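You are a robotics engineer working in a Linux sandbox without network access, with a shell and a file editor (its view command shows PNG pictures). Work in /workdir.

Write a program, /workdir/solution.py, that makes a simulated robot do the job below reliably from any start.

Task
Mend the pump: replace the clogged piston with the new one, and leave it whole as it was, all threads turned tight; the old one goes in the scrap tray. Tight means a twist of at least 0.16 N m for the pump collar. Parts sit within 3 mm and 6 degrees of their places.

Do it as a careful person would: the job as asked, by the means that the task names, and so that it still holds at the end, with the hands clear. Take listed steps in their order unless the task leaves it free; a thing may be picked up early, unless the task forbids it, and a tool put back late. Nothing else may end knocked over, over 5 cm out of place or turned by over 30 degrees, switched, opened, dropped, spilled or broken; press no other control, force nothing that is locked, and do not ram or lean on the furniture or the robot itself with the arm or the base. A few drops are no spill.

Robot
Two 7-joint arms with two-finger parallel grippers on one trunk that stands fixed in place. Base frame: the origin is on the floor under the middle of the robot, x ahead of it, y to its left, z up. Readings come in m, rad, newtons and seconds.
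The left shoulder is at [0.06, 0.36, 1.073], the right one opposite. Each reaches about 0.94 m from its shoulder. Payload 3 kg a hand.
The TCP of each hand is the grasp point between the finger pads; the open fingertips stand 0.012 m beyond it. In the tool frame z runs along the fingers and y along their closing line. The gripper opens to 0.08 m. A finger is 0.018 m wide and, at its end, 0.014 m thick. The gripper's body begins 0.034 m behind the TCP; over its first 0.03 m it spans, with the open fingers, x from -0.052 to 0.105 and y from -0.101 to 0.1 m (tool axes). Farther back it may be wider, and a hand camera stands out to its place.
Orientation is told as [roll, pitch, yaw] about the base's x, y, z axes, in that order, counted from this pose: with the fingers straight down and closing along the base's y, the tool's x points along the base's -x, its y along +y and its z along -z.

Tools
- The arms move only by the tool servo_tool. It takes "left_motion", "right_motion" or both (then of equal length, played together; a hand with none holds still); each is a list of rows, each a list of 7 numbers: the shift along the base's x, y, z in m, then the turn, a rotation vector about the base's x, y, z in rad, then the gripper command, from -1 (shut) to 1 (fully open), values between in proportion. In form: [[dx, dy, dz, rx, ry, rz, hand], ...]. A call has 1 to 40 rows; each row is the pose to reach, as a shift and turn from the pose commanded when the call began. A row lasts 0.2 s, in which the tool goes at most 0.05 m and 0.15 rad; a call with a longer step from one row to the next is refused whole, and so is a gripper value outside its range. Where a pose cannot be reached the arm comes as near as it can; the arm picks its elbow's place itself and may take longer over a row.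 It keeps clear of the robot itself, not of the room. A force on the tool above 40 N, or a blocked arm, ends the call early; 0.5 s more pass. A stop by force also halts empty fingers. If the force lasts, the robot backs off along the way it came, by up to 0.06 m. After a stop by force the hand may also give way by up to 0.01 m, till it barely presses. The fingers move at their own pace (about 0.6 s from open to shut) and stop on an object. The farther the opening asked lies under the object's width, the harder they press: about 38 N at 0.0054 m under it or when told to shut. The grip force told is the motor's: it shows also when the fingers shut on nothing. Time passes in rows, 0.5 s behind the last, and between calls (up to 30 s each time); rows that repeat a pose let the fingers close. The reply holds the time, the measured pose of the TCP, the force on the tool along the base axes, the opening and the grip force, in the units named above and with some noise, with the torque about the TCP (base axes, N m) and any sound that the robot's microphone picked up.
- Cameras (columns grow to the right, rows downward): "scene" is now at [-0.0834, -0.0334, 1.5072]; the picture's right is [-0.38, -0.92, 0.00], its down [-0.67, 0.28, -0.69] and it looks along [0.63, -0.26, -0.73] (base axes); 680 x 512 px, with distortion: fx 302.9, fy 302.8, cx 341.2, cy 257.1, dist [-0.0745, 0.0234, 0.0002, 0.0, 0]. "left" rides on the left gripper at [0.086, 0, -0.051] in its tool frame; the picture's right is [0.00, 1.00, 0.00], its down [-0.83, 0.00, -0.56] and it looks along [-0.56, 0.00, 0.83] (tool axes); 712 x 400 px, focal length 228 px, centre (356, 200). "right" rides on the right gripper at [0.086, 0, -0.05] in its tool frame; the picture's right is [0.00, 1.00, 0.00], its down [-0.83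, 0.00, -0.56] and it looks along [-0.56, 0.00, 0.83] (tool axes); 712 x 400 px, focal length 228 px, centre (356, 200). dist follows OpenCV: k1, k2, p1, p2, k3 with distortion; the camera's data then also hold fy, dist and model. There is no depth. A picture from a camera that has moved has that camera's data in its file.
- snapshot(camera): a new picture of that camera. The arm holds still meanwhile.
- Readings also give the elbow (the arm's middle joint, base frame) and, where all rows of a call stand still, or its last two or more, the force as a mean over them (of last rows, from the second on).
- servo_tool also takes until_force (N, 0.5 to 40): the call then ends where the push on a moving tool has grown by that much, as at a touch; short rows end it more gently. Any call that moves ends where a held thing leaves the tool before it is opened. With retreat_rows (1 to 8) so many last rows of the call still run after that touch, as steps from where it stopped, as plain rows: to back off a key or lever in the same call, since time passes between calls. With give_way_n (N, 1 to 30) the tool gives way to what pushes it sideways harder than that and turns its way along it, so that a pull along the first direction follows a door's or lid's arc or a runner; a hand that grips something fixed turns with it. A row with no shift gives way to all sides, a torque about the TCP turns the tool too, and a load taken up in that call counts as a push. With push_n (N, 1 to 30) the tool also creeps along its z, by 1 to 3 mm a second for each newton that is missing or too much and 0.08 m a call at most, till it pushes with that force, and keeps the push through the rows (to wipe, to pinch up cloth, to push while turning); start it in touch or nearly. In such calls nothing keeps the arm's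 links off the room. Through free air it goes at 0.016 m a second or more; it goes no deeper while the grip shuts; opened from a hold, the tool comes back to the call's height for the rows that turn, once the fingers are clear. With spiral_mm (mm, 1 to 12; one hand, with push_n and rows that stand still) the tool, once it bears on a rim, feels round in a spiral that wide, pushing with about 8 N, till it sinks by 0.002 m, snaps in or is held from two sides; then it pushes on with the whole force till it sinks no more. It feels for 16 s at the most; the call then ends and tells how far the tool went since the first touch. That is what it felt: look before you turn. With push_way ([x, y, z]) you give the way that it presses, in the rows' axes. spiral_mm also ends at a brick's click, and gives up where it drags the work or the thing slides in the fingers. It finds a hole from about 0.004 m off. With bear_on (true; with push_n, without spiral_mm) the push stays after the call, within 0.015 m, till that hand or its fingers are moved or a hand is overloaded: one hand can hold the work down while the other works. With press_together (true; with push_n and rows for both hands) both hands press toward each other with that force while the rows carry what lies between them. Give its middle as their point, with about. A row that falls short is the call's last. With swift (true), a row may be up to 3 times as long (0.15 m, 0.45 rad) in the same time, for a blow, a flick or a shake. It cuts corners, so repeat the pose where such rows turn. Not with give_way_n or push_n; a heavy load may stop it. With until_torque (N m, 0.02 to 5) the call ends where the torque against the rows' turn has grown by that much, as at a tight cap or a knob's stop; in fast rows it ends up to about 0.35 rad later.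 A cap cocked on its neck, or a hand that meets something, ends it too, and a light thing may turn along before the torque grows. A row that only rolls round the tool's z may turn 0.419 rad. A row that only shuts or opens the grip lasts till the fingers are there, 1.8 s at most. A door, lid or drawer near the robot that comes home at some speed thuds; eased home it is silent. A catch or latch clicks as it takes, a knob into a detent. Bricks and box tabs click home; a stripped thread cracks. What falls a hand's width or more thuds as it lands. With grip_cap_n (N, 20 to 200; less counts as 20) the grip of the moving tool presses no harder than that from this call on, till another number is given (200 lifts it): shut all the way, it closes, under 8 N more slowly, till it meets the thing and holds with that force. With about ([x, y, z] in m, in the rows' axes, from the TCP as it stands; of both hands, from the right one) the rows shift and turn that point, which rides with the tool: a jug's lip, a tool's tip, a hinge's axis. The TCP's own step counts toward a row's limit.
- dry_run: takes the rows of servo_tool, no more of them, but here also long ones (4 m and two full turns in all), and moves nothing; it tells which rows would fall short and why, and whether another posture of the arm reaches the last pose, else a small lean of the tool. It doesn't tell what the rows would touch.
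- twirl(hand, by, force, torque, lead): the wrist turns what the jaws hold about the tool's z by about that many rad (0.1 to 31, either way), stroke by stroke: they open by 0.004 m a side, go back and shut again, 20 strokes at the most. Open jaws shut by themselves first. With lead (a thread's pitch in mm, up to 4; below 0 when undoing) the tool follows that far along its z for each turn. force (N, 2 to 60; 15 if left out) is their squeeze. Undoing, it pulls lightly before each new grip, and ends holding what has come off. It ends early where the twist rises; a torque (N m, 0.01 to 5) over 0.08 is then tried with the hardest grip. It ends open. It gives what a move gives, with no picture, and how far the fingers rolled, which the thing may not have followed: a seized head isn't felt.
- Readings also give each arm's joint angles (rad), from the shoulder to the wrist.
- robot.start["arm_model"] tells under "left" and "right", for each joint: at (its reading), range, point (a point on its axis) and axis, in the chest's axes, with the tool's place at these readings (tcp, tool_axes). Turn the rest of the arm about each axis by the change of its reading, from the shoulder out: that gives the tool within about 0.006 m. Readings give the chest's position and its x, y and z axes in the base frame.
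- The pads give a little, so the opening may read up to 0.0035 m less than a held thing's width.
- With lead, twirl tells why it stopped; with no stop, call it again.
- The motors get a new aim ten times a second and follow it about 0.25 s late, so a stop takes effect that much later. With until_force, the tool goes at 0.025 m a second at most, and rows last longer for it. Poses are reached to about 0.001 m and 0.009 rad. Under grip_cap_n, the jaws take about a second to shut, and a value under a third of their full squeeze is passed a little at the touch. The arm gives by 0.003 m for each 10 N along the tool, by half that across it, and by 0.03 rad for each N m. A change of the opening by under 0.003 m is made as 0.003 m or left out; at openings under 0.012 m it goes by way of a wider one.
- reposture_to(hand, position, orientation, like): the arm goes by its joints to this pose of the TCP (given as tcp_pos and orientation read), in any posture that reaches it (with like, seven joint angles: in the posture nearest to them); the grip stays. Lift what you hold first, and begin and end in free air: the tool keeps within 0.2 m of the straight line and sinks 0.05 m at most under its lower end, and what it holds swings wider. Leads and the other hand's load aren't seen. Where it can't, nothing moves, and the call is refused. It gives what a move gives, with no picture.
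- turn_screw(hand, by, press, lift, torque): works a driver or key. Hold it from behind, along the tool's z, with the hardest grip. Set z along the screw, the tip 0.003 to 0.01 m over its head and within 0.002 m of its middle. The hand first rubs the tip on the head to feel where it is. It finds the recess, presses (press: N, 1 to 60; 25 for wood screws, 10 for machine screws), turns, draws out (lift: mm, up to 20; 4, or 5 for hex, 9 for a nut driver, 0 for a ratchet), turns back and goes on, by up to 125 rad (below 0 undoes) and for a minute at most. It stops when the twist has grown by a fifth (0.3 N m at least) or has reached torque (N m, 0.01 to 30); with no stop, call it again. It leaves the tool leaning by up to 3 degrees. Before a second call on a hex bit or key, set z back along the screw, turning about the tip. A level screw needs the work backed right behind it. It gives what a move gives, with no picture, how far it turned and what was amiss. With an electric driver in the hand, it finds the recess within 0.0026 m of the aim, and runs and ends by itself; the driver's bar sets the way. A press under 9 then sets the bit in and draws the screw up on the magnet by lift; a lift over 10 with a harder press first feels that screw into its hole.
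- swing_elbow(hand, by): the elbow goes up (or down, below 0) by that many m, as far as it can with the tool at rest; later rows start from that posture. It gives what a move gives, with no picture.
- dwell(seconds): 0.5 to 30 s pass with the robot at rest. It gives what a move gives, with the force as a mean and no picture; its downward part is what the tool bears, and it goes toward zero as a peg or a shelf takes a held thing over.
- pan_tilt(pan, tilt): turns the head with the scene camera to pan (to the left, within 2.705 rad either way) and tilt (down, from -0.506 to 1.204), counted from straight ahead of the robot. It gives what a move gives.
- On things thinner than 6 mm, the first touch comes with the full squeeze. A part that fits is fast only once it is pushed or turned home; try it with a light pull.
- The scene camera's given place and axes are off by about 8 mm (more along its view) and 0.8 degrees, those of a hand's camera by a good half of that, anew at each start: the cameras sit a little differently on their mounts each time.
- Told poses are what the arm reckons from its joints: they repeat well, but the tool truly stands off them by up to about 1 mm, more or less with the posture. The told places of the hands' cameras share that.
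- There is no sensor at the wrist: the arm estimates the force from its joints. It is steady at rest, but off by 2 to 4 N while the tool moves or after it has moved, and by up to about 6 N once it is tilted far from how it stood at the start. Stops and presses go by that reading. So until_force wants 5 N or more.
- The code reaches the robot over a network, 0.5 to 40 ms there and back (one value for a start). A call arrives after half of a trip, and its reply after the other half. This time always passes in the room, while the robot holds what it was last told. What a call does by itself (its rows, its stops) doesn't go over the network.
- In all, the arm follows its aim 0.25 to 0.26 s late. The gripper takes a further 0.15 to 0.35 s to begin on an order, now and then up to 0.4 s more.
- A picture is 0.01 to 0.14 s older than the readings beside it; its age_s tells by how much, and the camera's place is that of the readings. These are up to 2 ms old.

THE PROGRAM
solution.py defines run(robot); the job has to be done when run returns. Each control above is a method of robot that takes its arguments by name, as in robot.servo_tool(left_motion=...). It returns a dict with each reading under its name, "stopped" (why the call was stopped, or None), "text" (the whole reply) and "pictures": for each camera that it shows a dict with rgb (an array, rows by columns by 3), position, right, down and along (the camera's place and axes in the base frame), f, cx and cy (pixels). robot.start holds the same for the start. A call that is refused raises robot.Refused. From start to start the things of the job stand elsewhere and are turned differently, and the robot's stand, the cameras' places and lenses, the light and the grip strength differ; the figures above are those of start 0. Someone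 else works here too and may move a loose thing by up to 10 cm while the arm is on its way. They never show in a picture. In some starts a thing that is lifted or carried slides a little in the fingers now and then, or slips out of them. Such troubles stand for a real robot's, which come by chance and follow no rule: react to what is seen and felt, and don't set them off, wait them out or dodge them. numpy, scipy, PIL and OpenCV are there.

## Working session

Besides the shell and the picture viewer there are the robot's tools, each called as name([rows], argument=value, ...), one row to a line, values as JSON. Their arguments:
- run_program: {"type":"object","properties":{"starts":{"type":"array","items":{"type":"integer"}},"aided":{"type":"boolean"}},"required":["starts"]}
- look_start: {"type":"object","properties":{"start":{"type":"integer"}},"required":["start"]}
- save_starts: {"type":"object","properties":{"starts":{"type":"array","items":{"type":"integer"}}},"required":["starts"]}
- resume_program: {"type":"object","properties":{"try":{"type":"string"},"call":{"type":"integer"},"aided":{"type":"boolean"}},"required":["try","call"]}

Start 0 reads:
time_s: 0.0
left_tcp_pos: [0.5485, -0.0132, 1.15]
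left_orientation: [0.002, 0.0, -0.002]
left_contact_force: [0.0, 0.0, 0.0]
left_wrist_torque: [0.0, 0.0, 0.0]
left_opening: 0.0801
left_gripper_force: 0.1
left_joint angles: [0.553, 0.169, 0.108, 1.648, -0.019, 1.326, 0.663]
left_elbow: [0.1699, 0.2819, 1.3711]
right_tcp_pos: [0.4671, -0.4658, 1.0765]
right_orientation: [0.0, 0.0, 0.0]
right_contact_force: [0.0, 0.0, 0.0]
right_wrist_torque: [0.0, 0.0, 0.0]
right_opening: 0.0801
right_gripper_force: 0.1
right_joint angles: [-0.253, -0.389, 0.0, 2.463, 0.0, 1.066, -0.253]
right_elbow: [0.0179, -0.3491, 1.397]
chest position: [0.0001, 0.0001, 1.0731]
chest axes: [[1.0, 0.0, 0.0], [0.0, 1.0, 0.0], [0.0, 0.0, 1.0]]
head pan, tilt: [-0.393, 0.813]
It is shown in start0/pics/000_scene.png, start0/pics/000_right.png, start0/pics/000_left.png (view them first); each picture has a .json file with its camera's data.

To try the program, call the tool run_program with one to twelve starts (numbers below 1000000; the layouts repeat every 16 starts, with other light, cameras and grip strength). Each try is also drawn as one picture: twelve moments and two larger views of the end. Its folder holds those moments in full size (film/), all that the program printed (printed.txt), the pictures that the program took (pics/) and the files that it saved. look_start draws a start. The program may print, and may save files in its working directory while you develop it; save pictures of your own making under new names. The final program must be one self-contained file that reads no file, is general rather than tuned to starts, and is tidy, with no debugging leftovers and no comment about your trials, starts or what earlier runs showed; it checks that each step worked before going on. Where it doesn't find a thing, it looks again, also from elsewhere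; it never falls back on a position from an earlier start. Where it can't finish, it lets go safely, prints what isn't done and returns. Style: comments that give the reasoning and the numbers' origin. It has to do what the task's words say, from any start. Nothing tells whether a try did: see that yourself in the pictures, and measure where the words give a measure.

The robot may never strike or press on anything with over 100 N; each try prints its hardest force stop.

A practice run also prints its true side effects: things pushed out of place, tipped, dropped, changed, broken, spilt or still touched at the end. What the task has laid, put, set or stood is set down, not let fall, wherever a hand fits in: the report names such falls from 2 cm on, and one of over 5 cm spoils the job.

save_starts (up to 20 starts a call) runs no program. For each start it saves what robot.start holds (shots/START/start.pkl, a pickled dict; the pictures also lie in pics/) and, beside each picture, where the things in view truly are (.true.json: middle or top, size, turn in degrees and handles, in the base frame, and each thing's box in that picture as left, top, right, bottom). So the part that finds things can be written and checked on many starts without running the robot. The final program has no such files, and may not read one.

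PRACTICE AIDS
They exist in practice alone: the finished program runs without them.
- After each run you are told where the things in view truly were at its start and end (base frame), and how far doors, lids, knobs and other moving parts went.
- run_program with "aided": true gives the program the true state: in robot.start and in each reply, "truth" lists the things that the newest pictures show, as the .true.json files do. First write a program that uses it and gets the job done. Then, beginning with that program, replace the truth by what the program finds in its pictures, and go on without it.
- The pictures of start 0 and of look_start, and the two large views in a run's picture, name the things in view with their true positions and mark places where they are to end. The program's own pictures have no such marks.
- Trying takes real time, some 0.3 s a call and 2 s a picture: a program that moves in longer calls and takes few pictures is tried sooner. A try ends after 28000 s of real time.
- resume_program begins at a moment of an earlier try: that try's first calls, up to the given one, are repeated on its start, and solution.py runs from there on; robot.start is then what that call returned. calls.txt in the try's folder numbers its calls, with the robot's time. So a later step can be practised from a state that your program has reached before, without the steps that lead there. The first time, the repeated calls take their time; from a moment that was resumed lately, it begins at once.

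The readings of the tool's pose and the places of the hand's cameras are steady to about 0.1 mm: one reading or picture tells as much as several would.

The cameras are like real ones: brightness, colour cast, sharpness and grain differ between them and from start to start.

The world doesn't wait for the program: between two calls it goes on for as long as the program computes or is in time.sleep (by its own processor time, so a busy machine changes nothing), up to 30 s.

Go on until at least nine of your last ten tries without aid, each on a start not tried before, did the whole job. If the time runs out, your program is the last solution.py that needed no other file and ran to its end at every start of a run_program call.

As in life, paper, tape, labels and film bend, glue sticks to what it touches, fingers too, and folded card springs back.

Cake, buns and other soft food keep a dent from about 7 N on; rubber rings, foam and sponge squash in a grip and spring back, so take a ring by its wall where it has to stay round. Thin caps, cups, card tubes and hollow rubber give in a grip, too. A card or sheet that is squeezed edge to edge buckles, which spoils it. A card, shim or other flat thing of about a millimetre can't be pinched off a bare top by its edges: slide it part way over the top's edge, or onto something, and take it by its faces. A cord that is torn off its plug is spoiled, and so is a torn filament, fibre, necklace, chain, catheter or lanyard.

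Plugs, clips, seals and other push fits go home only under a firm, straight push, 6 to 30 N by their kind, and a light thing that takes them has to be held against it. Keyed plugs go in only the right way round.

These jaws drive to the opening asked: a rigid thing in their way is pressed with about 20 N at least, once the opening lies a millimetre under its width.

```bash
cd /workdir; ls -laR . | head -50; for f in start0/pics/*.json; do echo $f; cat $f; echo; done
```

```text
.:
total 16
drwxr-xr-x  4 agent agent 4096 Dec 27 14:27 .
drwxr-xr-x 22 root  root  4096 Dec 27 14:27 ..
drwxr-xr-x  2 agent agent 4096 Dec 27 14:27 pics
drwxr-xr-x  3 agent agent 4096 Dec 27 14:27 start0

./pics:
total 8
drwxr-xr-x 2 agent agent 4096 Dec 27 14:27 .
drwxr-xr-x 4 agent agent 4096 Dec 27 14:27 ..

./start0:
total 12
drwxr-xr-x 3 agent agent 4096 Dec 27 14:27 .
drwxr-xr-x 4 agent agent 4096 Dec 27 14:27 ..
drwxr-xr-x 2 agent agent 4096 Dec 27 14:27 pics

./start0/pics:
total 1360
drwxr-xr-x 2 agent agent   4096 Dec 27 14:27 .
drwxr-xr-x 3 agent agent   4096 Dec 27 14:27 ..
-rw-r--r-- 1 agent agent    195 Jan  1  1970 000_left.json
-rw-r--r-- 1 agent agent 424178 Jan  1  1970 000_left.png
-rw-r--r-- 1 agent agent    196 Jan  1  1970 000_right.json
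-rw-r--r-- 1 agent agent 377982 Jan  1  1970 000_right.png
-rw-r--r-- 1 agent agent    275 Jan  1  1970 000_scene.json
-rw-r--r-- 1 agent agent 563508 Jan  1  1970 000_scene.png
start0/pics/000_left.json
{"position": [0.4623, -0.0125, 1.2002], "right": [0.0017, 1.0, 0.0024], "down": [0.8271, -0.0027, 0.5622], "along": [0.5622, 0.001, -0.8271], "f": 227.8, "cx": 356.0, "cy": 200.0, "age_s": 0.085}
start0/pics/000_right.json
{"position": [0.3807, -0.4665, 1.1282], "right": [0.0004, 1.0, 0.0004], "down": [0.8266, -0.0006, 0.5628], "along": [0.5628, 0.0001, -0.8266], "f": 227.8, "cx": 356.0, "cy": 200.0, "age_s": 0.099}
start0/pics/000_scene.json
{"position": [-0.0834, -0.0334, 1.5072], "right": [-0.3833, -0.9236, 0.0], "down": [-0.6711, 0.2785, -0.687], "along": [0.6345, -0.2633, -0.7266], "f": 302.9, "cx": 341.2, "cy": 257.1, "fy": 302.8, "dist": [-0.0745, 0.0234, 0.0002, 0.0, 0], "model": "radial", "age_s": 0.097}
```

View /workdir/start0/pics/000_scene.png

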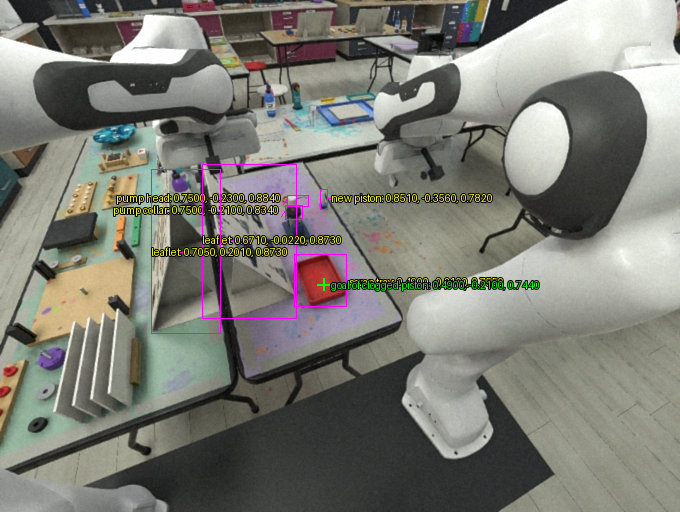

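View /workdir/start0/pics/000_right.png

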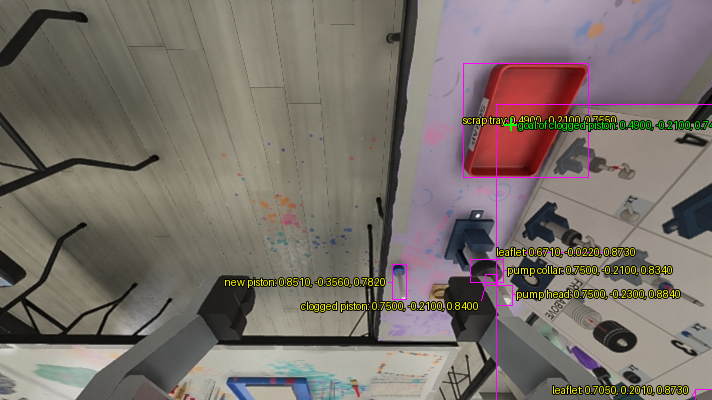

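View /workdir/start0/pics/000_left.png

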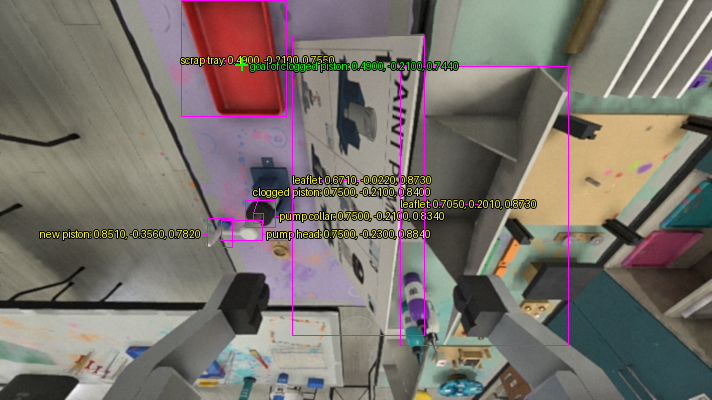

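save_starts(starts=[0,1,2,3,4,5,6,7,8,9,10,11,12,13,14,15])

```text
shots/0: start.pkl, pics/000_scene.true.json, pics/000_right.true.json, pics/000_left.true.json
shots/1: start.pkl, pics/000_scene.true.json, pics/000_right.true.json, pics/000_left.true.json
shots/2: start.pkl, pics/000_scene.true.json, pics/000_right.true.json, pics/000_left.true.json
shots/3: start.pkl, pics/000_scene.true.json, pics/000_right.true.json, pics/000_left.true.json
shots/4: start.pkl, pics/000_scene.true.json, pics/000_right.true.json, pics/000_left.true.json
shots/5: start.pkl, pics/000_scene.true.json, pics/000_right.true.json, pics/000_left.true.json
shots/6: start.pkl, pics/000_scene.true.json, pics/000_right.true.json, pics/000_left.true.json
shots/7: start.pkl, pics/000_scene.true.json, pics/000_right.true.json, pics/000_left.true.json
shots/8: start.pkl, pics/000_scene.true.json, pics/000_right.true.json, pics/000_left.true.json
shots/9: start.pkl, pics/000_scene.true.json, pics/000_right.true.json, pics/000_left.true.json
shots/10: start.pkl, pics/000_scene.true.json, pics/000_right.true.json, pics/000_left.true.json
shots/11: start.pkl, pics/000_scene.true.json, pics/000_right.true.json, pics/000_left.true.json
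shots/12: start.pkl, pics/000_scene.true.json, pics/000_right.true.json, pics/000_left.true.json
shots/13: start.pkl, pics/000_scene.true.json, pics/000_right.true.json, pics/000_left.true.json
shots/14: start.pkl, pics/000_scene.true.json, pics/000_right.true.json, pics/000_left.true.json
shots/15: start.pkl, pics/000_scene.true.json, pics/000_right.true.json, pics/000_left.true.json
```

look_start(start=1)

```text
time_s: 0.0
left_tcp_pos: [0.6185, 0.2857, 1.1112]
left_orientation: [0.0, 0.0, 0.0]
left_contact_force: [0.0, 0.0, 0.0]
left_wrist_torque: [0.0, 0.0, 0.0]
left_opening: 0.0799
left_gripper_force: 0.1
left_joint angles: [0.059, 0.019, 0.073, 1.939, -0.002, 1.183, 0.133]
left_elbow: [0.148, 0.3489, 1.387]
right_tcp_pos: [0.5669, -0.2181, 1.1275]
right_orientation: [0.0, 0.0, -0.002]
right_contact_force: [0.0, 0.0, 0.0]
right_wrist_torque: [0.0, 0.0, 0.0]
right_opening: 0.0799
right_gripper_force: 0.0
right_joint angles: [0.175, -0.099, 0.096, 2.039, 0.01, 1.204, 0.267]
right_elbow: [0.1081, -0.3441, 1.396]
chest position: [-0.0001, 0.0001, 1.073]
chest axes: [[1.0, -0.0004, 0.0], [0.0004, 1.0, 0.0], [0.0, 0.0, 1.0]]
head pan, tilt: [-0.082, 0.817]
pictures: runs/002_start1/pics/000_scene.png, runs/002_start1/pics/000_right.png, runs/002_start1/pics/000_left.png
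```

```bash
cd /workdir; ls shots/0 shots/0/pics; cat shots/0/pics/*.true.json; python3 -c "
import pickle
d=pickle.load(open('shots/0/start.pkl','rb'))
for k,v in d.items():
    if k=='pictures':
        for c,p in v.items(): print(c,{a:(b if a!='rgb' else b.shape) for a,b in p.items()})
    else: print(k,v)
"; nproc; free -g; python3 -V; pip list 2>/dev/null
```

```text
shots/0:
pics
start.pkl

shots/0/pics:
000_left.json
000_left.png
000_left.true.json
000_right.json
000_right.png
000_right.true.json
000_scene.json
000_scene.png
000_scene.true.json
{"time_s": 0.0, "things": [{"name": "new piston", "centre": [0.851, -0.356, 0.782], "size": [0.03, 0.03, 0.085], "yaw": -106.0, "tilt": 0, "foot_top_z": [0.74, 0.825], "box": [207, 218, 232, 247]}, {"name": "pump collar", "centre": [0.75, -0.21, 0.834], "size": [0.054, 0.054, 0.02], "yaw": 0.0, "tilt": 0, "foot_top_z": [0.824, 0.844], "box": [245, 200, 275, 227]}, {"name": "pump head", "centre": [0.75, -0.23, 0.884], "size": [0.032, 0.072, 0.024], "yaw": 0.0, "tilt": 0, "foot_top_z": [0.872, 0.896], "box": [221, 220, 262, 240]}, {"name": "clogged piston", "centre": [0.75, -0.21, 0.84], "size": [0.03, 0.03, 0.085], "yaw": 0.0, "tilt": 0, "foot_top_z": [0.798, 0.883], "box": [253, 213, 263, 223]}, {"name": "scrap", "top": [0.49, -0.21, 0.744], "size": [0.154, 0.104], "yaw": 0.0}, {"name": "leaflet", "centre": [0.671, -0.022, 0.873], "size": [0.42, 0.193, 0.265], "yaw": 1.0, "tilt": 0, "foot_top_z": [0.74, 1.005], "box": [292, 35, 424, 335]}, {"name": "scrap tray", "centre": [0.49, -0.21, 0.755], "size": [0.17, 0.12, 0.03], "yaw": 0.0, "tilt": 0, "foot_top_z": [0.74, 0.77], "box": [181, 0, 286, 116]}, {"name": "leaflet", "centre": [0.705, 0.201, 0.873], "size": [0.42, 0.193, 0.265], "yaw": -180.0, "tilt": 0, "foot_top_z": [0.74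, 1.005], "box": [400, 66, 568, 345]}]}{"time_s": 0.0, "things": [{"name": "new piston", "centre": [0.851, -0.356, 0.782], "size": [0.03, 0.03, 0.085], "yaw": -106.0, "tilt": 0, "foot_top_z": [0.74, 0.825], "box": [392, 264, 406, 299]}, {"name": "pump collar", "centre": [0.75, -0.21, 0.834], "size": [0.054, 0.054, 0.02], "yaw": 0.0, "tilt": 0, "foot_top_z": [0.824, 0.844], "box": [470, 259, 503, 282]}, {"name": "pump head", "centre": [0.75, -0.23, 0.884], "size": [0.032, 0.072, 0.024], "yaw": 0.0, "tilt": 0, "foot_top_z": [0.872, 0.896], "box": [496, 285, 512, 305]}, {"name": "clogged piston", "centre": [0.75, -0.21, 0.84], "size": [0.03, 0.03, 0.085], "yaw": 0.0, "tilt": 0, "foot_top_z": [0.798, 0.883], "box": [485, 274, 497, 285]}, {"name": "scrap", "top": [0.49, -0.21, 0.744], "size": [0.154, 0.104], "yaw": 0.0}, {"name": "leaflet", "centre": [0.671, -0.022, 0.873], "size": [0.42, 0.193, 0.265], "yaw": 1.0, "tilt": 0, "foot_top_z": [0.74, 1.005], "box": [496, 104, 712, 400]}, {"name": "scrap tray", "centre": [0.49, -0.21, 0.755], "size": [0.17, 0.12, 0.03], "yaw": 0.0, "tilt": 0, "foot_top_z": [0.74, 0.77], "box": [463, 63, 588, 177]}, {"name": "leaflet", "centre": [0.705, 0.201, 0.873], "size": [0.42, 0.193, 0.265], "yaw": -180.0, "tilt": 0, "foot_top_z": [0.74, 1.005], "box": [695, 389, 712, 400]}]}{"time_s": 0.0, "things": [{"name": "new piston", "centre": [0.851, -0.356, 0.782], "size": [0.03, 0.03, 0.085], "yaw": -106.0, "tilt": 0, "foot_top_z": [0.74, 0.825], "box": [320, 189, 327, 209]}, {"name": "pump collar", "centre": [0.75, -0.21, 0.834], "size": [0.054, 0.054, 0.02], "yaw": 0.0, "tilt": 0, "foot_top_z": [0.824, 0.844], "box": [285, 205, 302, 219]}, {"name": "pump head", "centre": [0.75, -0.23, 0.884], "size": [0.032, 0.072, 0.024], "yaw": 0.0, "tilt": 0, "foot_top_z":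 [0.872, 0.896], "box": [287, 195, 308, 206]}, {"name": "clogged piston", "centre": [0.75, -0.21, 0.84], "size": [0.03, 0.03, 0.085], "yaw": 0.0, "tilt": 0, "foot_top_z": [0.798, 0.883]}, {"name": "scrap", "top": [0.49, -0.21, 0.744], "size": [0.154, 0.104], "yaw": 0.0}, {"name": "leaflet", "centre": [0.671, -0.022, 0.873], "size": [0.42, 0.193, 0.265], "yaw": 1.0, "tilt": 0, "foot_top_z": [0.74, 1.005], "box": [202, 164, 296, 318]}, {"name": "scrap tray", "centre": [0.49, -0.21, 0.755], "size": [0.17, 0.12, 0.03], "yaw": 0.0, "tilt": 0, "foot_top_z": [0.74, 0.77], "box": [294, 254, 346, 306]}, {"name": "leaflet", "centre": [0.705, 0.201, 0.873], "size": [0.42, 0.193, 0.265], "yaw": -180.0, "tilt": 0, "foot_top_z": [0.74, 1.005], "box": [151, 169, 220, 333]}]}stopped None
text time_s: 0.0
left_tcp_pos: [0.5485, -0.0132, 1.15]
left_orientation: [0.002, 0.0, -0.002]
left_contact_force: [0.0, 0.0, 0.0]
left_wrist_torque: [0.0, 0.0, 0.0]
left_opening: 0.0801
left_gripper_force: 0.1
left_joint angles: [0.553, 0.169, 0.108, 1.648, -0.019, 1.326, 0.663]
left_elbow: [0.1699, 0.2819, 1.3711]
right_tcp_pos: [0.4671, -0.4658, 1.0765]
right_orientation: [0.0, 0.0, 0.0]
right_contact_force: [0.0, 0.0, 0.0]
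right_wrist_torque: [0.0, 0.0, 0.0]
right_opening: 0.0801
right_gripper_force: 0.1
right_joint angles: [-0.253, -0.389, 0.0, 2.463, 0.0, 1.066, -0.253]
right_elbow: [0.0179, -0.3491, 1.397]
chest position: [0.0001, 0.0001, 1.0731]
chest axes: [[1.0, 0.0, 0.0], [0.0, 1.0, 0.0], [0.0, 0.0, 1.0]]
head pan, tilt: [-0.393, 0.813]
time_s 0.0
left_tcp_pos [0.5485, -0.0132, 1.15]
left_orientation [0.002, 0.0, -0.002]
left_contact_force [0.0, 0.0, 0.0]
left_wrist_torque [0.0, 0.0, 0.0]
left_opening 0.0801
left_gripper_force 0.1
left_joint angles [0.553, 0.169, 0.108, 1.648, -0.019, 1.326, 0.663]
left_elbow [0.1699, 0.2819, 1.3711]
right_tcp_pos [0.4671, -0.4658, 1.0765]
right_orientation [0.0, 0.0, 0.0]
right_contact_force [0.0, 0.0, 0.0]
right_wrist_torque [0.0, 0.0, 0.0]
right_opening 0.0801
right_gripper_force 0.1
right_joint angles [-0.253, -0.389, 0.0, 2.463, 0.0, 1.066, -0.253]
right_elbow [0.0179, -0.3491, 1.397]
chest position [0.0001, 0.0001, 1.0731]
chest axes [[1.0, 0.0, 0.0], [0.0, 1.0, 0.0], [0.0, 0.0, 1.0]]
head pan, tilt [-0.393, 0.813]
scene {'position': array([-0.0834, -0.0334,  1.5072]), 'right': array([-0.3833, -0.9236,  0.    ]), 'down': array([-0.6711,  0.2785, -0.687 ]), 'along': array([ 0.6345, -0.2633, -0.7266]), 'f': 302.9, 'cx': 341.2, 'cy': 257.1, 'fy': 302.8, 'dist': array([-0.0745,  0.0234,  0.0002,  0.    ,  0.    ]), 'model': 'radial', 'age_s': 0.097, 'rgb': (512, 680, 3)}
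right {'position': array([ 0.3807, -0.4665,  1.1282]), 'right': array([4.e-04, 1.e+00, 4.e-04]), 'down': array([ 8.266e-01, -6.000e-04,  5.628e-01]), 'along': array([ 5.628e-01,  1.000e-04, -8.266e-01]), 'f': 227.8, 'cx': 356.0, 'cy': 200.0, 'age_s': 0.099, 'rgb': (400, 712, 3)}
left {'position': array([ 0.4623, -0.0125,  1.2002]), 'right': array([0.0017, 1.    , 0.0024]), 'down': array([ 0.8271, -0.0027,  0.5622]), 'along': array([ 0.5622,  0.001 , -0.8271]), 'f': 227.8, 'cx': 356.0, 'cy': 200.0, 'age_s': 0.085, 'rgb': (400, 712, 3)}
arm_model {'left': {'at': [0.55344, 0.17, 0.10873, 1.64777, -0.01937, 1.3261, 0.66375], 'range': [[-2.86234, 2.86234], [-1.72788, 1.72788], [-2.86234, 2.86234], [0.10472, 3.03687], [-2.86234, 2.86234], [-0.57596, 3.12414], [-3.64774, 2.07694]], 'point': [[0.06, 0.36, 0.0], [0.06, 0.36, 0.0], [0.1055, 0.3319, 0.3114], [0.1696, 0.2818, 0.2976], [0.4794, 0.0408, 0.2841], [0.4794, 0.0408, 0.2841], [0.5485, -0.0134, 0.1769]], 'axis': [[0.0, 0.0, -1.0], [0.5256, 0.8508, 0.0], [-0.144, 0.0889, -0.9856], [0.6134, 0.7895, -0.0184], [-0.7631, 0.5986, 0.2435], [0.6173, 0.7868, 0.0003], [0.0008, -0.0011, 1.0]], 'slides': [False, False, False, False, False, False, False], 'tcp': [0.5484, -0.0133, 0.0769], 'tool_axes': [[-1.0, 0.0016, 0.0008], [0.0016, 1.0, 0.0011], [-0.0008, 0.0011, -1.0]]}, 'right': {'at': [-0.25272, -0.38886, -0.00087, 2.46336, -0.0007, 1.06657, -0.25342], 'range': [[-2.86234, 2.86234], [-1.72788, 1.72788], [-2.86234, 2.86234], [0.10472, 3.03687], [-2.86234, 2.86234], [-0.57596, 3.12414], [-3.64774, 2.07694]], 'point': [[0.06, -0.36, 0.0], [0.06, -0.36, 0.0], [-0.056, -0.33, 0.2924], [0.0179, -0.3492, 0.3237], [0.382, -0.4435, 0.2106], [0.382, -0.4435, 0.2106], [0.4672, -0.4656, 0.1036]], 'axis': [[0.0, 0.0, 1.0], [0.25, 0.9682, 0.0],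 [-0.367, 0.0948, 0.9254], [0.2508, 0.968, 0.0003], [0.8478, -0.2195, -0.4827], [0.2505, 0.9681, -0.0003], [0.0003, -0.0004, -1.0]], 'slides': [False, False, False, False, False, False, False], 'tcp': [0.4673, -0.4656, 0.0036], 'tool_axes': [[-1.0, -0.0002, -0.0003], [-0.0002, 1.0, -0.0004], [0.0003, -0.0004, -1.0]]}}
2
               total        used        free      shared  buff/cache   available
Mem:               3           0           3           0           0           3
Swap:              0           0           0
Python 3.13.15
```

View /workdir/runs/002_start1/pics/000_scene.png

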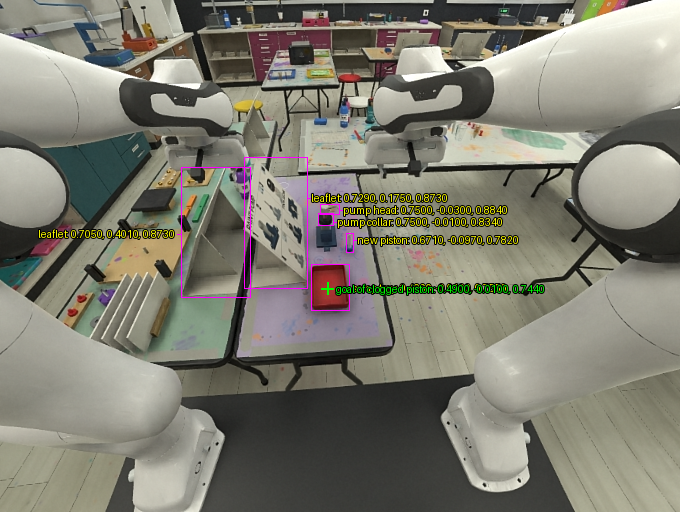

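```bash
cd /workdir; python3 -c "
import json,pickle
for s in range(16):
    d=pickle.load(open(f'shots/{s}/start.pkl','rb'))
    T={}
    for c in ['scene','left','right']:
        for t in json.load(open(f'shots/{s}/pics/000_{c}.true.json'))['things']:
            T[(t['name'],tuple(t.get('centre',t.get('top'))))]=t
    print('--',s,d['left_tcp_pos'],d['right_tcp_pos'],d['head pan, tilt'],d['chest position'])
    for k,t in sorted(T.items()): print('   ',k,t['size'],t['yaw'])
"; python3 -c "
import numpy,scipy,cv2,PIL;print(numpy.__version__,scipy.__version__,cv2.__version__,PIL.__version__)"; python3 -c "import matplotlib"; python3 -c "import torch"; which gcc
```

```text
-- 0 [0.5485, -0.0132, 1.15] [0.4671, -0.4658, 1.0765] [-0.393, 0.813] [0.0001, 0.0001, 1.0731]
    ('clogged piston', (0.75, -0.21, 0.84)) [0.03, 0.03, 0.085] 0.0
    ('leaflet', (0.671, -0.022, 0.873)) [0.42, 0.193, 0.265] 1.0
    ('leaflet', (0.705, 0.201, 0.873)) [0.42, 0.193, 0.265] -180.0
    ('new piston', (0.851, -0.356, 0.782)) [0.03, 0.03, 0.085] -106.0
    ('pump collar', (0.75, -0.21, 0.834)) [0.054, 0.054, 0.02] 0.0
    ('pump head', (0.75, -0.23, 0.884)) [0.032, 0.072, 0.024] 0.0
    ('scrap', (0.49, -0.21, 0.744)) [0.154, 0.104] 0.0
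    ('scrap tray', (0.49, -0.21, 0.755)) [0.17, 0.12, 0.03] 0.0
-- 1 [0.6185, 0.2857, 1.1112] [0.5669, -0.2181, 1.1275] [-0.082, 0.817] [-0.0001, 0.0001, 1.073]
    ('clogged piston', (0.75, -0.01, 0.84)) [0.03, 0.03, 0.085] 0.0
    ('leaflet', (0.705, 0.401, 0.873)) [0.42, 0.193, 0.265] 180.0
    ('leaflet', (0.729, 0.175, 0.873)) [0.42, 0.193, 0.265] 3.0
    ('new piston', (0.671, -0.097, 0.782)) [0.03, 0.03, 0.085] 163.0
    ('pump collar', (0.75, -0.01, 0.834)) [0.054, 0.054, 0.02] 0.0
    ('pump head', (0.75, -0.03, 0.884)) [0.032, 0.072, 0.024] 0.0
    ('scrap', (0.49, -0.01, 0.744)) [0.154, 0.104] 0.0
    ('scrap tray', (0.49, -0.01, 0.755)) [0.17, 0.12, 0.03] 0.0
-- 2 [0.4853, -0.0104, 1.1172] [0.4638, -0.5027, 1.0875] [-0.161, 0.805] [0.0, -0.0002, 1.073]
    ('clogged piston', (0.7, -0.29, 0.84)) [0.03, 0.03, 0.085] -45.0
    ('leaflet', (0.791, -0.128, 0.873)) [0.42, 0.193, 0.265] -46.0
    ('new piston', (0.891, -0.462, 0.782)) [0.03, 0.03, 0.085] 105.0
    ('pump collar', (0.7, -0.29, 0.834)) [0.054, 0.054, 0.02] -45.0
    ('pump head', (0.686, -0.304, 0.884)) [0.032, 0.072, 0.024] -45.0
    ('scrap', (0.516, -0.106, 0.744)) [0.154, 0.104] -45.0
    ('scrap tray', (0.516, -0.106, 0.755)) [0.17, 0.12, 0.03] -45.0
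-- 3 [0.6174, 0.1069, 1.1129] [0.4348, -0.3337, 1.0972] [-0.093, 0.853] [0.0001, 0.0001, 1.0732]
    ('clogged piston', (0.7, -0.11, 0.84)) [0.03, 0.03, 0.085] 0.0
    ('leaflet', (0.655, 0.301, 0.873)) [0.42, 0.193, 0.265] -180.0
    ('leaflet', (0.706, 0.085, 0.873)) [0.42, 0.193, 0.265] -1.0
    ('new piston', (0.855, -0.22, 0.782)) [0.03, 0.03, 0.085] -111.0
    ('pump collar', (0.7, -0.11, 0.834)) [0.054, 0.054, 0.02] 0.0
    ('pump head', (0.7, -0.13, 0.884)) [0.032, 0.072, 0.024] 0.0
    ('scrap', (0.44, -0.11, 0.744)) [0.154, 0.104] 0.0
    ('scrap tray', (0.44, -0.11, 0.755)) [0.17, 0.12, 0.03] 0.0
-- 4 [0.4574, 0.2371, 1.0603] [0.6148, -0.2005, 1.1138] [0.126, 0.887] [-0.0001, -0.0, 1.073]
    ('clogged piston', (0.7, -0.01, 0.84)) [0.03, 0.03, 0.085] 0.0
    ('leaflet', (0.655, 0.401, 0.873)) [0.42, 0.193, 0.265] -180.0
    ('leaflet', (0.679, 0.175, 0.873)) [0.42, 0.193, 0.265] 0.0
    ('new piston', (0.827, 0.01, 0.782)) [0.03, 0.03, 0.085] -38.0
    ('pump collar', (0.7, -0.01, 0.834)) [0.054, 0.054, 0.02] 0.0
    ('pump head', (0.7, -0.03, 0.884)) [0.032, 0.072, 0.024] 0.0
    ('scrap', (0.44, -0.01, 0.744)) [0.154, 0.104] 0.0
    ('scrap tray', (0.44, -0.01, 0.755)) [0.17, 0.12, 0.03] 0.0
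    ('splash guard', (0.36, 0.543, 0.793)) [0.234, 0.005, 0.095] -180.0
    ('splash guard', (0.36, 0.578, 0.793)) [0.234, 0.005, 0.095] -180.0
-- 5 [0.5164, 0.1024, 1.0468] [0.4924, -0.2687, 1.1111] [-0.223, 0.881] [0.0001, -0.0002, 1.073]
    ('clogged piston', (0.7, -0.06, 0.84)) [0.03, 0.03, 0.085] 0.0
    ('leaflet', (0.655, 0.351, 0.873)) [0.42, 0.193, 0.265] -180.0
    ('leaflet', (0.793, 0.095, 0.873)) [0.42, 0.193, 0.265] 0.0
    ('new piston', (0.673, -0.159, 0.782)) [0.03, 0.03, 0.085] 135.0
    ('pump collar', (0.7, -0.06, 0.834)) [0.054, 0.054, 0.02] 0.0
    ('pump head', (0.7, -0.08, 0.884)) [0.032, 0.072, 0.024] 0.0
    ('scrap', (0.44, -0.06, 0.744)) [0.154, 0.104] 0.0
    ('scrap tray', (0.44, -0.06, 0.755)) [0.17, 0.12, 0.03] 0.0
-- 6 [0.5894, 0.0185, 1.0503] [0.4452, -0.3912, 1.0628] [-0.255, 0.761] [-0.0, 0.0001, 1.073]
    ('clogged piston', (0.771, -0.219, 0.84)) [0.03, 0.03, 0.085] -45.0
    ('leaflet', (0.898, -0.08, 0.873)) [0.42, 0.193, 0.265] -46.0
    ('new piston', (0.917, -0.451, 0.782)) [0.03, 0.03, 0.085] -111.0
    ('pump collar', (0.771, -0.219, 0.834)) [0.054, 0.054, 0.02] -45.0
    ('pump head', (0.757, -0.233, 0.884)) [0.032, 0.072, 0.024] -45.0
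    ('scrap', (0.587, -0.035, 0.744)) [0.154, 0.104] -45.0
    ('scrap tray', (0.587, -0.035, 0.755)) [0.17, 0.12, 0.03] -45.0
-- 7 [0.5214, 0.0093, 1.1206] [0.523, -0.397, 1.118] [-0.354, 0.827] [0.0001, 0.0002, 1.0731]
    ('clogged piston', (0.7, -0.21, 0.84)) [0.03, 0.03, 0.085] 0.0
    ('leaflet', (0.6, -0.017, 0.873)) [0.42, 0.193, 0.265] 1.0
    ('leaflet', (0.655, 0.201, 0.873)) [0.42, 0.193, 0.265] -180.0
    ('new piston', (0.771, -0.29, 0.782)) [0.03, 0.03, 0.085] 175.0
    ('pump collar', (0.7, -0.21, 0.834)) [0.054, 0.054, 0.02] 0.0
    ('pump head', (0.7, -0.23, 0.884)) [0.032, 0.072, 0.024] 0.0
    ('scrap', (0.44, -0.21, 0.744)) [0.154, 0.104] 0.0
    ('scrap tray', (0.44, -0.21, 0.755)) [0.17, 0.12, 0.03] 0.0
-- 8 [0.6339, 0.2275, 1.1246] [0.519, -0.2759, 1.0724] [-0.003, 0.867] [0.0, 0.0003, 1.0731]
    ('clogged piston', (0.7, -0.06, 0.84)) [0.03, 0.03, 0.085] 0.0
    ('leaflet', (0.655, 0.351, 0.873)) [0.42, 0.193, 0.265] 180.0
    ('leaflet', (0.701, 0.127, 0.873)) [0.42, 0.193, 0.265] 3.0
    ('new piston', (0.764, -0.144, 0.782)) [0.03, 0.03, 0.085] -147.0
    ('pump collar', (0.7, -0.06, 0.834)) [0.054, 0.054, 0.02] 0.0
    ('pump head', (0.7, -0.08, 0.884)) [0.032, 0.072, 0.024] 0.0
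    ('scrap', (0.44, -0.06, 0.744)) [0.154, 0.104] 0.0
    ('scrap tray', (0.44, -0.06, 0.755)) [0.17, 0.12, 0.03] 0.0
-- 9 [0.5379, 0.1846, 1.0975] [0.6027, -0.2881, 1.0603] [-0.105, 0.857] [0.0, 0.0002, 1.073]
    ('clogged piston', (0.7, -0.01, 0.84)) [0.03, 0.03, 0.085] 0.0
    ('leaflet', (0.655, 0.401, 0.873)) [0.42, 0.193, 0.265] -180.0
    ('leaflet', (0.684, 0.181, 0.873)) [0.42, 0.193, 0.265] 1.0
    ('new piston', (0.859, 0.037, 0.782)) [0.03, 0.03, 0.085] -146.0
    ('pump collar', (0.7, -0.01, 0.834)) [0.054, 0.054, 0.02] 0.0
    ('pump head', (0.7, -0.03, 0.884)) [0.032, 0.072, 0.024] 0.0
    ('scrap', (0.44, -0.01, 0.744)) [0.154, 0.104] 0.0
    ('scrap tray', (0.44, -0.01, 0.755)) [0.17, 0.12, 0.03] 0.0
-- 10 [0.5607, 0.0047, 1.0522] [0.4238, -0.5515, 1.1094] [-0.379, 0.817] [0.0002, -0.0, 1.073]
    ('clogged piston', (0.7, -0.29, 0.84)) [0.03, 0.03, 0.085] -45.0
    ('leaflet', (0.821, -0.14, 0.873)) [0.42, 0.193, 0.265] -44.0
    ('new piston', (0.791, -0.565, 0.782)) [0.03, 0.03, 0.085] 118.0
    ('pump collar', (0.7, -0.29, 0.834)) [0.054, 0.054, 0.02] -45.0
    ('pump head', (0.686, -0.304, 0.884)) [0.032, 0.072, 0.024] -45.0
    ('scrap', (0.516, -0.106, 0.744)) [0.154, 0.104] -45.0
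    ('scrap tray', (0.516, -0.106, 0.755)) [0.17, 0.12, 0.03] -45.0
-- 11 [0.3345, 0.035, 1.1188] [0.4783, -0.3495, 1.1377] [-0.173, 0.845] [0.0003, -0.0001, 1.0731]
    ('clogged piston', (0.7, -0.16, 0.84)) [0.03, 0.03, 0.085] 0.0
    ('new piston', (0.824, -0.252, 0.782)) [0.03, 0.03, 0.085] -31.0
    ('pump collar', (0.7, -0.16, 0.834)) [0.054, 0.054, 0.02] 0.0
    ('pump head', (0.7, -0.18, 0.884)) [0.032, 0.072, 0.024] 0.0
    ('scrap', (0.44, -0.16, 0.744)) [0.154, 0.104] 0.0
    ('scrap tray', (0.44, -0.16, 0.755)) [0.17, 0.12, 0.03] 0.0
-- 12 [0.5345, 0.2054, 1.1062] [0.4996, -0.2021, 1.1275] [-0.021, 0.836] [-0.0002, -0.0, 1.0729]
    ('clogged piston', (0.7, -0.01, 0.84)) [0.03, 0.03, 0.085] 0.0
    ('leaflet', (0.621, 0.176, 0.873)) [0.42, 0.193, 0.265] 2.0
    ('leaflet', (0.655, 0.401, 0.873)) [0.42, 0.193, 0.265] -180.0
    ('new piston', (0.81, -0.057, 0.782)) [0.03, 0.03, 0.085] 133.0
    ('pump collar', (0.7, -0.01, 0.834)) [0.054, 0.054, 0.02] 0.0
    ('pump head', (0.7, -0.03, 0.884)) [0.032, 0.072, 0.024] 0.0
    ('scrap', (0.44, -0.01, 0.744)) [0.154, 0.104] 0.0
    ('scrap tray', (0.44, -0.01, 0.755)) [0.17, 0.12, 0.03] 0.0
-- 13 [0.4766, 0.1958, 1.1237] [0.5172, -0.2546, 1.053] [-0.155, 0.871] [-0.0001, -0.0, 1.0729]
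    ('clogged piston', (0.7, -0.01, 0.84)) [0.03, 0.03, 0.085] 0.0
    ('leaflet', (0.655, 0.401, 0.873)) [0.42, 0.193, 0.265] -180.0
    ('leaflet', (0.669, 0.182, 0.873)) [0.42, 0.193, 0.265] -1.0
    ('new piston', (0.795, -0.023, 0.756)) [0.03, 0.03, 0.085] -100.0
    ('pump collar', (0.7, -0.01, 0.834)) [0.054, 0.054, 0.02] 0.0
    ('pump head', (0.7, -0.03, 0.884)) [0.032, 0.072, 0.024] 0.0
    ('scrap', (0.44, -0.01, 0.744)) [0.154, 0.104] 0.0
    ('scrap tray', (0.44, -0.01, 0.755)) [0.17, 0.12, 0.03] 0.0
-- 14 [0.4075, 0.0486, 1.062] [0.466, -0.363, 1.0537] [-0.195, 0.852] [-0.0002, 0.0, 1.0729]
    ('clogged piston', (0.7, -0.11, 0.84)) [0.03, 0.03, 0.085] 0.0
    ('leaflet', (0.655, 0.301, 0.873)) [0.42, 0.193, 0.265] -180.0
    ('leaflet', (0.751, 0.085, 0.873)) [0.42, 0.193, 0.265] -1.0
    ('new piston', (0.71, -0.215, 0.782)) [0.03, 0.03, 0.085] 64.0
    ('pump collar', (0.7, -0.11, 0.834)) [0.054, 0.054, 0.02] 0.0
    ('pump head', (0.7, -0.13, 0.884)) [0.032, 0.072, 0.024] 0.0
    ('scrap', (0.44, -0.11, 0.744)) [0.154, 0.104] 0.0
    ('scrap tray', (0.44, -0.11, 0.755)) [0.17, 0.12, 0.03] 0.0
-- 15 [0.561, 0.1424, 1.065] [0.5495, -0.3249, 1.1256] [0.012, 0.873] [0.0, 0.0001, 1.073]
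    ('clogged piston', (0.7, -0.06, 0.84)) [0.03, 0.03, 0.085] 0.0
    ('leaflet', (0.655, 0.351, 0.873)) [0.42, 0.193, 0.265] -180.0
    ('leaflet', (0.719, 0.127, 0.873)) [0.42, 0.193, 0.265] 0.0
    ('new piston', (0.841, -0.011, 0.782)) [0.03, 0.03, 0.085] -38.0
    ('pump collar', (0.7, -0.06, 0.834)) [0.054, 0.054, 0.02] 0.0
    ('pump head', (0.7, -0.08, 0.884)) [0.032, 0.072, 0.024] 0.0
    ('scrap', (0.44, -0.06, 0.744)) [0.154, 0.104] 0.0
    ('scrap tray', (0.44, -0.06, 0.755)) [0.17, 0.12, 0.03] 0.0
2.3.5 1.16.1 4.12.0 12.3.0Traceback (most recent call last):
  File "<string>", line 1, in <module>
    import matplotlib
ModuleNotFoundError: No module named 'matplotlib'
Traceback (most recent call last):
  File "<string>", line 1, in <module>
    import torch
ModuleNotFoundError: No module named 'torch'
which: no gcc in (/usr/local/sbin:/usr/local/bin:/usr/sbin:/usr/bin:/sbin:/bin)
```

```bash
cd /workdir; mkdir -p v; cat > mont.py <<'E'
import sys,cv2,numpy as np
def mont(files,out,cols=2,scale=1.0,crop=None):
    ims=[]
    for f in files:
        im=cv2.imread(f) if isinstance(f,str) else f
        if crop: im=im[crop[1]:crop[3],crop[0]:crop[2]]
        im=cv2.resize(im,None,fx=scale,fy=scale,interpolation=cv2.INTER_CUBIC if scale>1 else cv2.INTER_AREA)
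        ims.append(im)
    h=max(i.shape[0] for i in ims);w=max(i.shape[1] for i in ims)
    rows=(len(ims)+cols-1)//cols
    M=np.zeros((rows*h,cols*w,3),np.uint8)
    for k,i in enumerate(ims): M[k//cols*h:k//cols*h+i.shape[0],k%cols*w:k%cols*w+i.shape[1]]=i
    cv2.imwrite(out,M)
if __name__=='__main__':
    mont(sys.argv[4:],sys.argv[1],int(sys.argv[2]),float(sys.argv[3]))
E
python3 -c "
from mont import *
mont([f'shots/{s}/pics/000_scene.png' for s in range(0,8)],'v/a.png',4,1.6,(200,120,480,350))
mont([f'shots/{s}/pics/000_scene.png' for s in range(8,16)],'v/b.png',4,1.6,(200,120,480,350))
"
```

```text
(no output)
```

View /workdir/v/a.png

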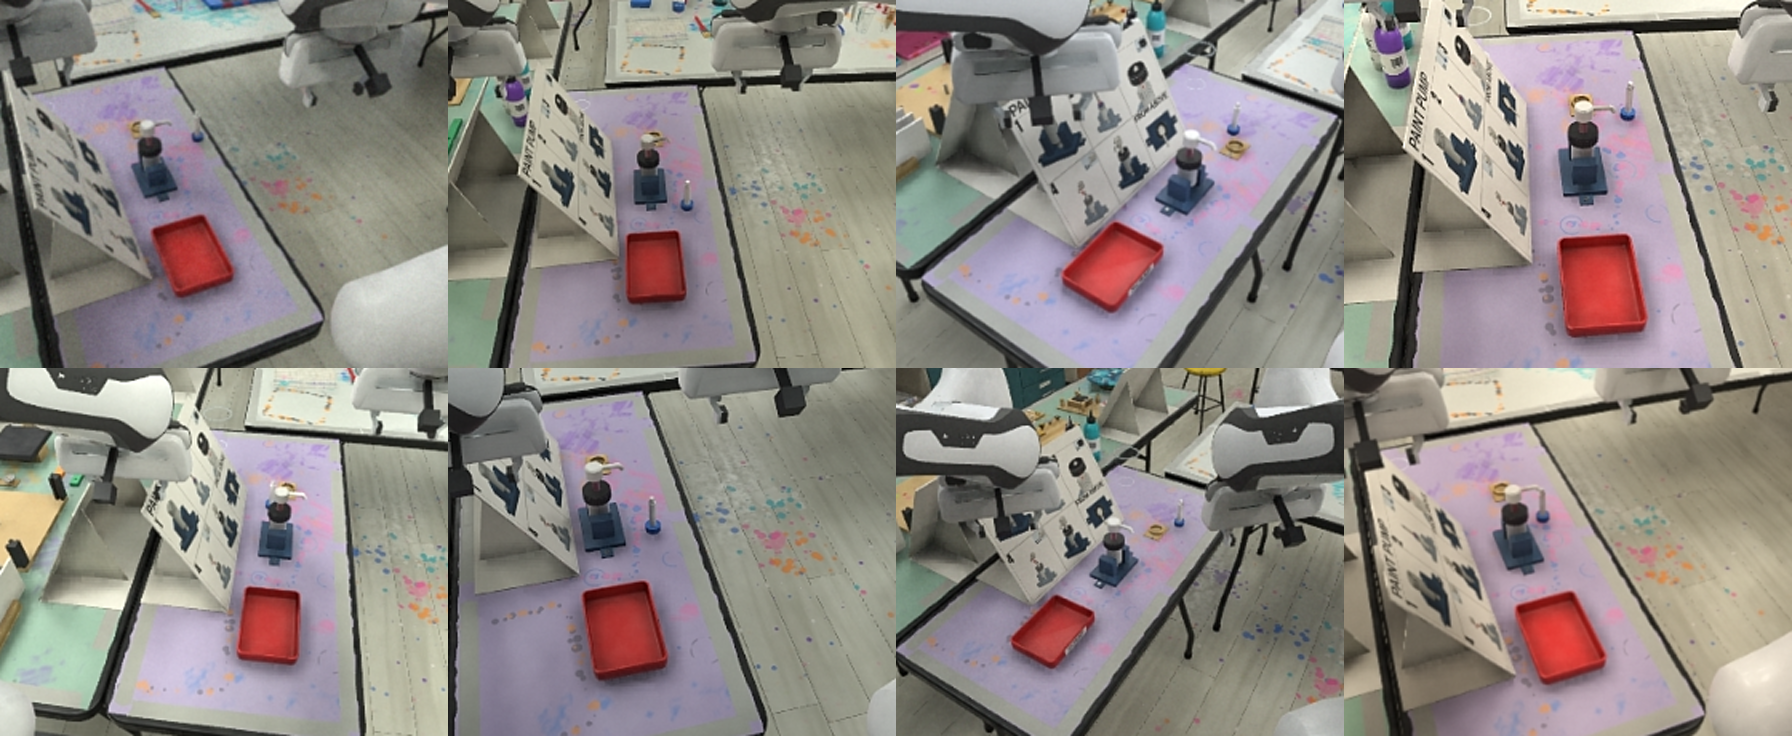

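View /workdir/v/b.png

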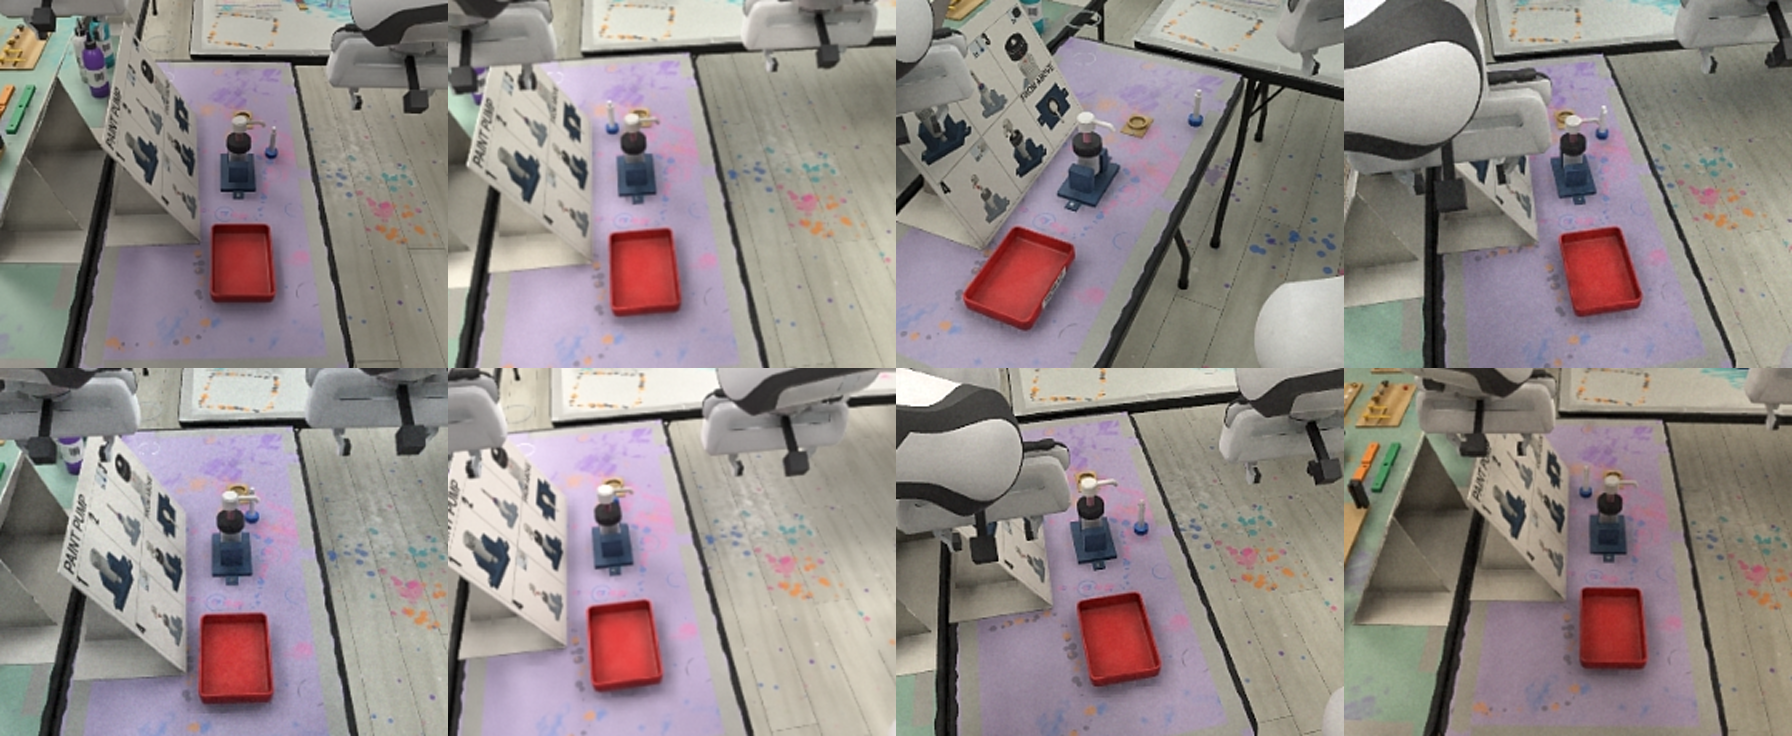

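```bash
cd /workdir; cat > lib.py <<'E'
import numpy as np, cv2, pickle
from scipy.spatial.transform import Rotation as Rot
R0=np.diag([-1.,1,-1])
def Rz(a): return Rot.from_rotvec([0,0,a]).as_matrix()
def Ry(a): return Rot.from_rotvec([0,a,0]).as_matrix()
def Rx(a): return Rot.from_rotvec([a,0,0]).as_matrix()
def ori2R(o): return Rot.from_euler('xyz',o).as_matrix()@R0
def R2ori(R): return Rot.from_matrix(R@R0.T).as_euler('xyz')
class Arm:
    def __init__(s,robot,hand):
        s.r=robot;s.h=hand;s.last=robot.start;s.g=1.0
    def upd(s,rep): s.last=rep;return rep
    @property
    def p(s): return np.array(s.last[s.h+'_tcp_pos'])
    @property
    def R(s): return ori2R(s.last[s.h+'_orientation'])
    @property
    def F(s): return np.array(s.last[s.h+'_contact_force'])
    def show(s,tag=''):
        l=s.last;h=s.h
        print(tag,'t',l['time_s'],'p',l[h+'_tcp_pos'],'o',l[h+'_orientation'],'F',l[h+'_contact_force'],'T',l[h+'_wrist_torque'],'op',l[h+'_opening'],'gf',l[h+'_gripper_force'],'q',l[h+'_joint angles'],'stop',l['stopped'])
    def rows(s,rows,**k):
        return s.upd(s.r.servo_tool(**{s.h+'_motion':[[float(x) for x in r] for r in rows]},**k))
    def go(s,p=None,R=None,g=None,step=0.04,rstep=0.12,hold=0,**k):
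        if g is not None: s.g=g
        d=np.zeros(3) if p is None else np.array(p)-s.p
        w=np.zeros(3) if R is None else Rot.from_matrix(R@s.R.T).as_rotvec()
        return s.by(d,w,step=step,rstep=rstep,hold=hold,**k)
    def by(s,d=(0,0,0),w=(0,0,0),g=None,step=0.04,rstep=0.12,hold=0,**k):
        if g is not None: s.g=g
        d=np.array(d,float);w=np.array(w,float)
        n=int(max(1,np.ceil(np.linalg.norm(d)/step),np.ceil(np.linalg.norm(w)/rstep)))
        m=int(np.ceil(n/(40-hold)));n=int(np.ceil(n/m))
        for j in range(m):
            rows=[[*(d/m*i/n),*(w/m*i/n),s.g] for i in range(1,n+1)]
            rows+=[rows[-1]]*hold
            rep=s.rows(rows,**k)
            if rep['stopped']: break
        return rep
    def snap(s,cam=None):
        return s.upd(s.r.snapshot(camera=cam or s.h))['pictures'][cam or s.h]
CAM=np.array([0.086,0,-0.05])
def look_pose(target,az,el,dist):
    """tool pose whose camera looks at target, heading az, looking down by el"""
    tilt=np.arctan2(0.8266,0.5628)-el
    R=Rz(az)@Ry(-tilt)@R0
    a=R@np.array([-0.5628,0,0.8266])
    c=np.array(target)-a*dist
    return c-R@CAM,R
E
cat > e1.py <<'E'
def run(robot):
    A=Arm(robot,'right');L=Arm(robot,'left')
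    print(robot.start['truth'])
    L.go([0.45,0.35,1.2]);print(L.last['text']);print(L.last.keys(),L.last['pictures'].keys())
    A.last=L.last
    P=np.array([0.75,-0.21,0.83])
    for tgt,az,el,dist in [([0.67,-0.04,0.87],1.57,0.75,0.27),([0.57,-0.04,0.93],1.57,0.75,0.19),([0.77,-0.04,0.93],1.57,0.75,0.19)]:
        p,R=look_pose(tgt,az,el,dist)
        A.go(p+[0,0,0.05],R);A.go(p,R);A.show();A.snap()
    A.by([0,-0.05,0.05])
    for tgt,az,el,dist in [(P,1.57,0.8,0.2),(P,0.8,0.8,0.2),(P,0,0.97,0.2),(P,0,0.5,0.2)]:
        p,R=look_pose(tgt,az,el,dist)
        A.go(p+[0,0,0.05],R);A.go(p,R);A.show();A.snap()
E
cat lib.py e1.py > solution.py
```

```text
(no output)
```

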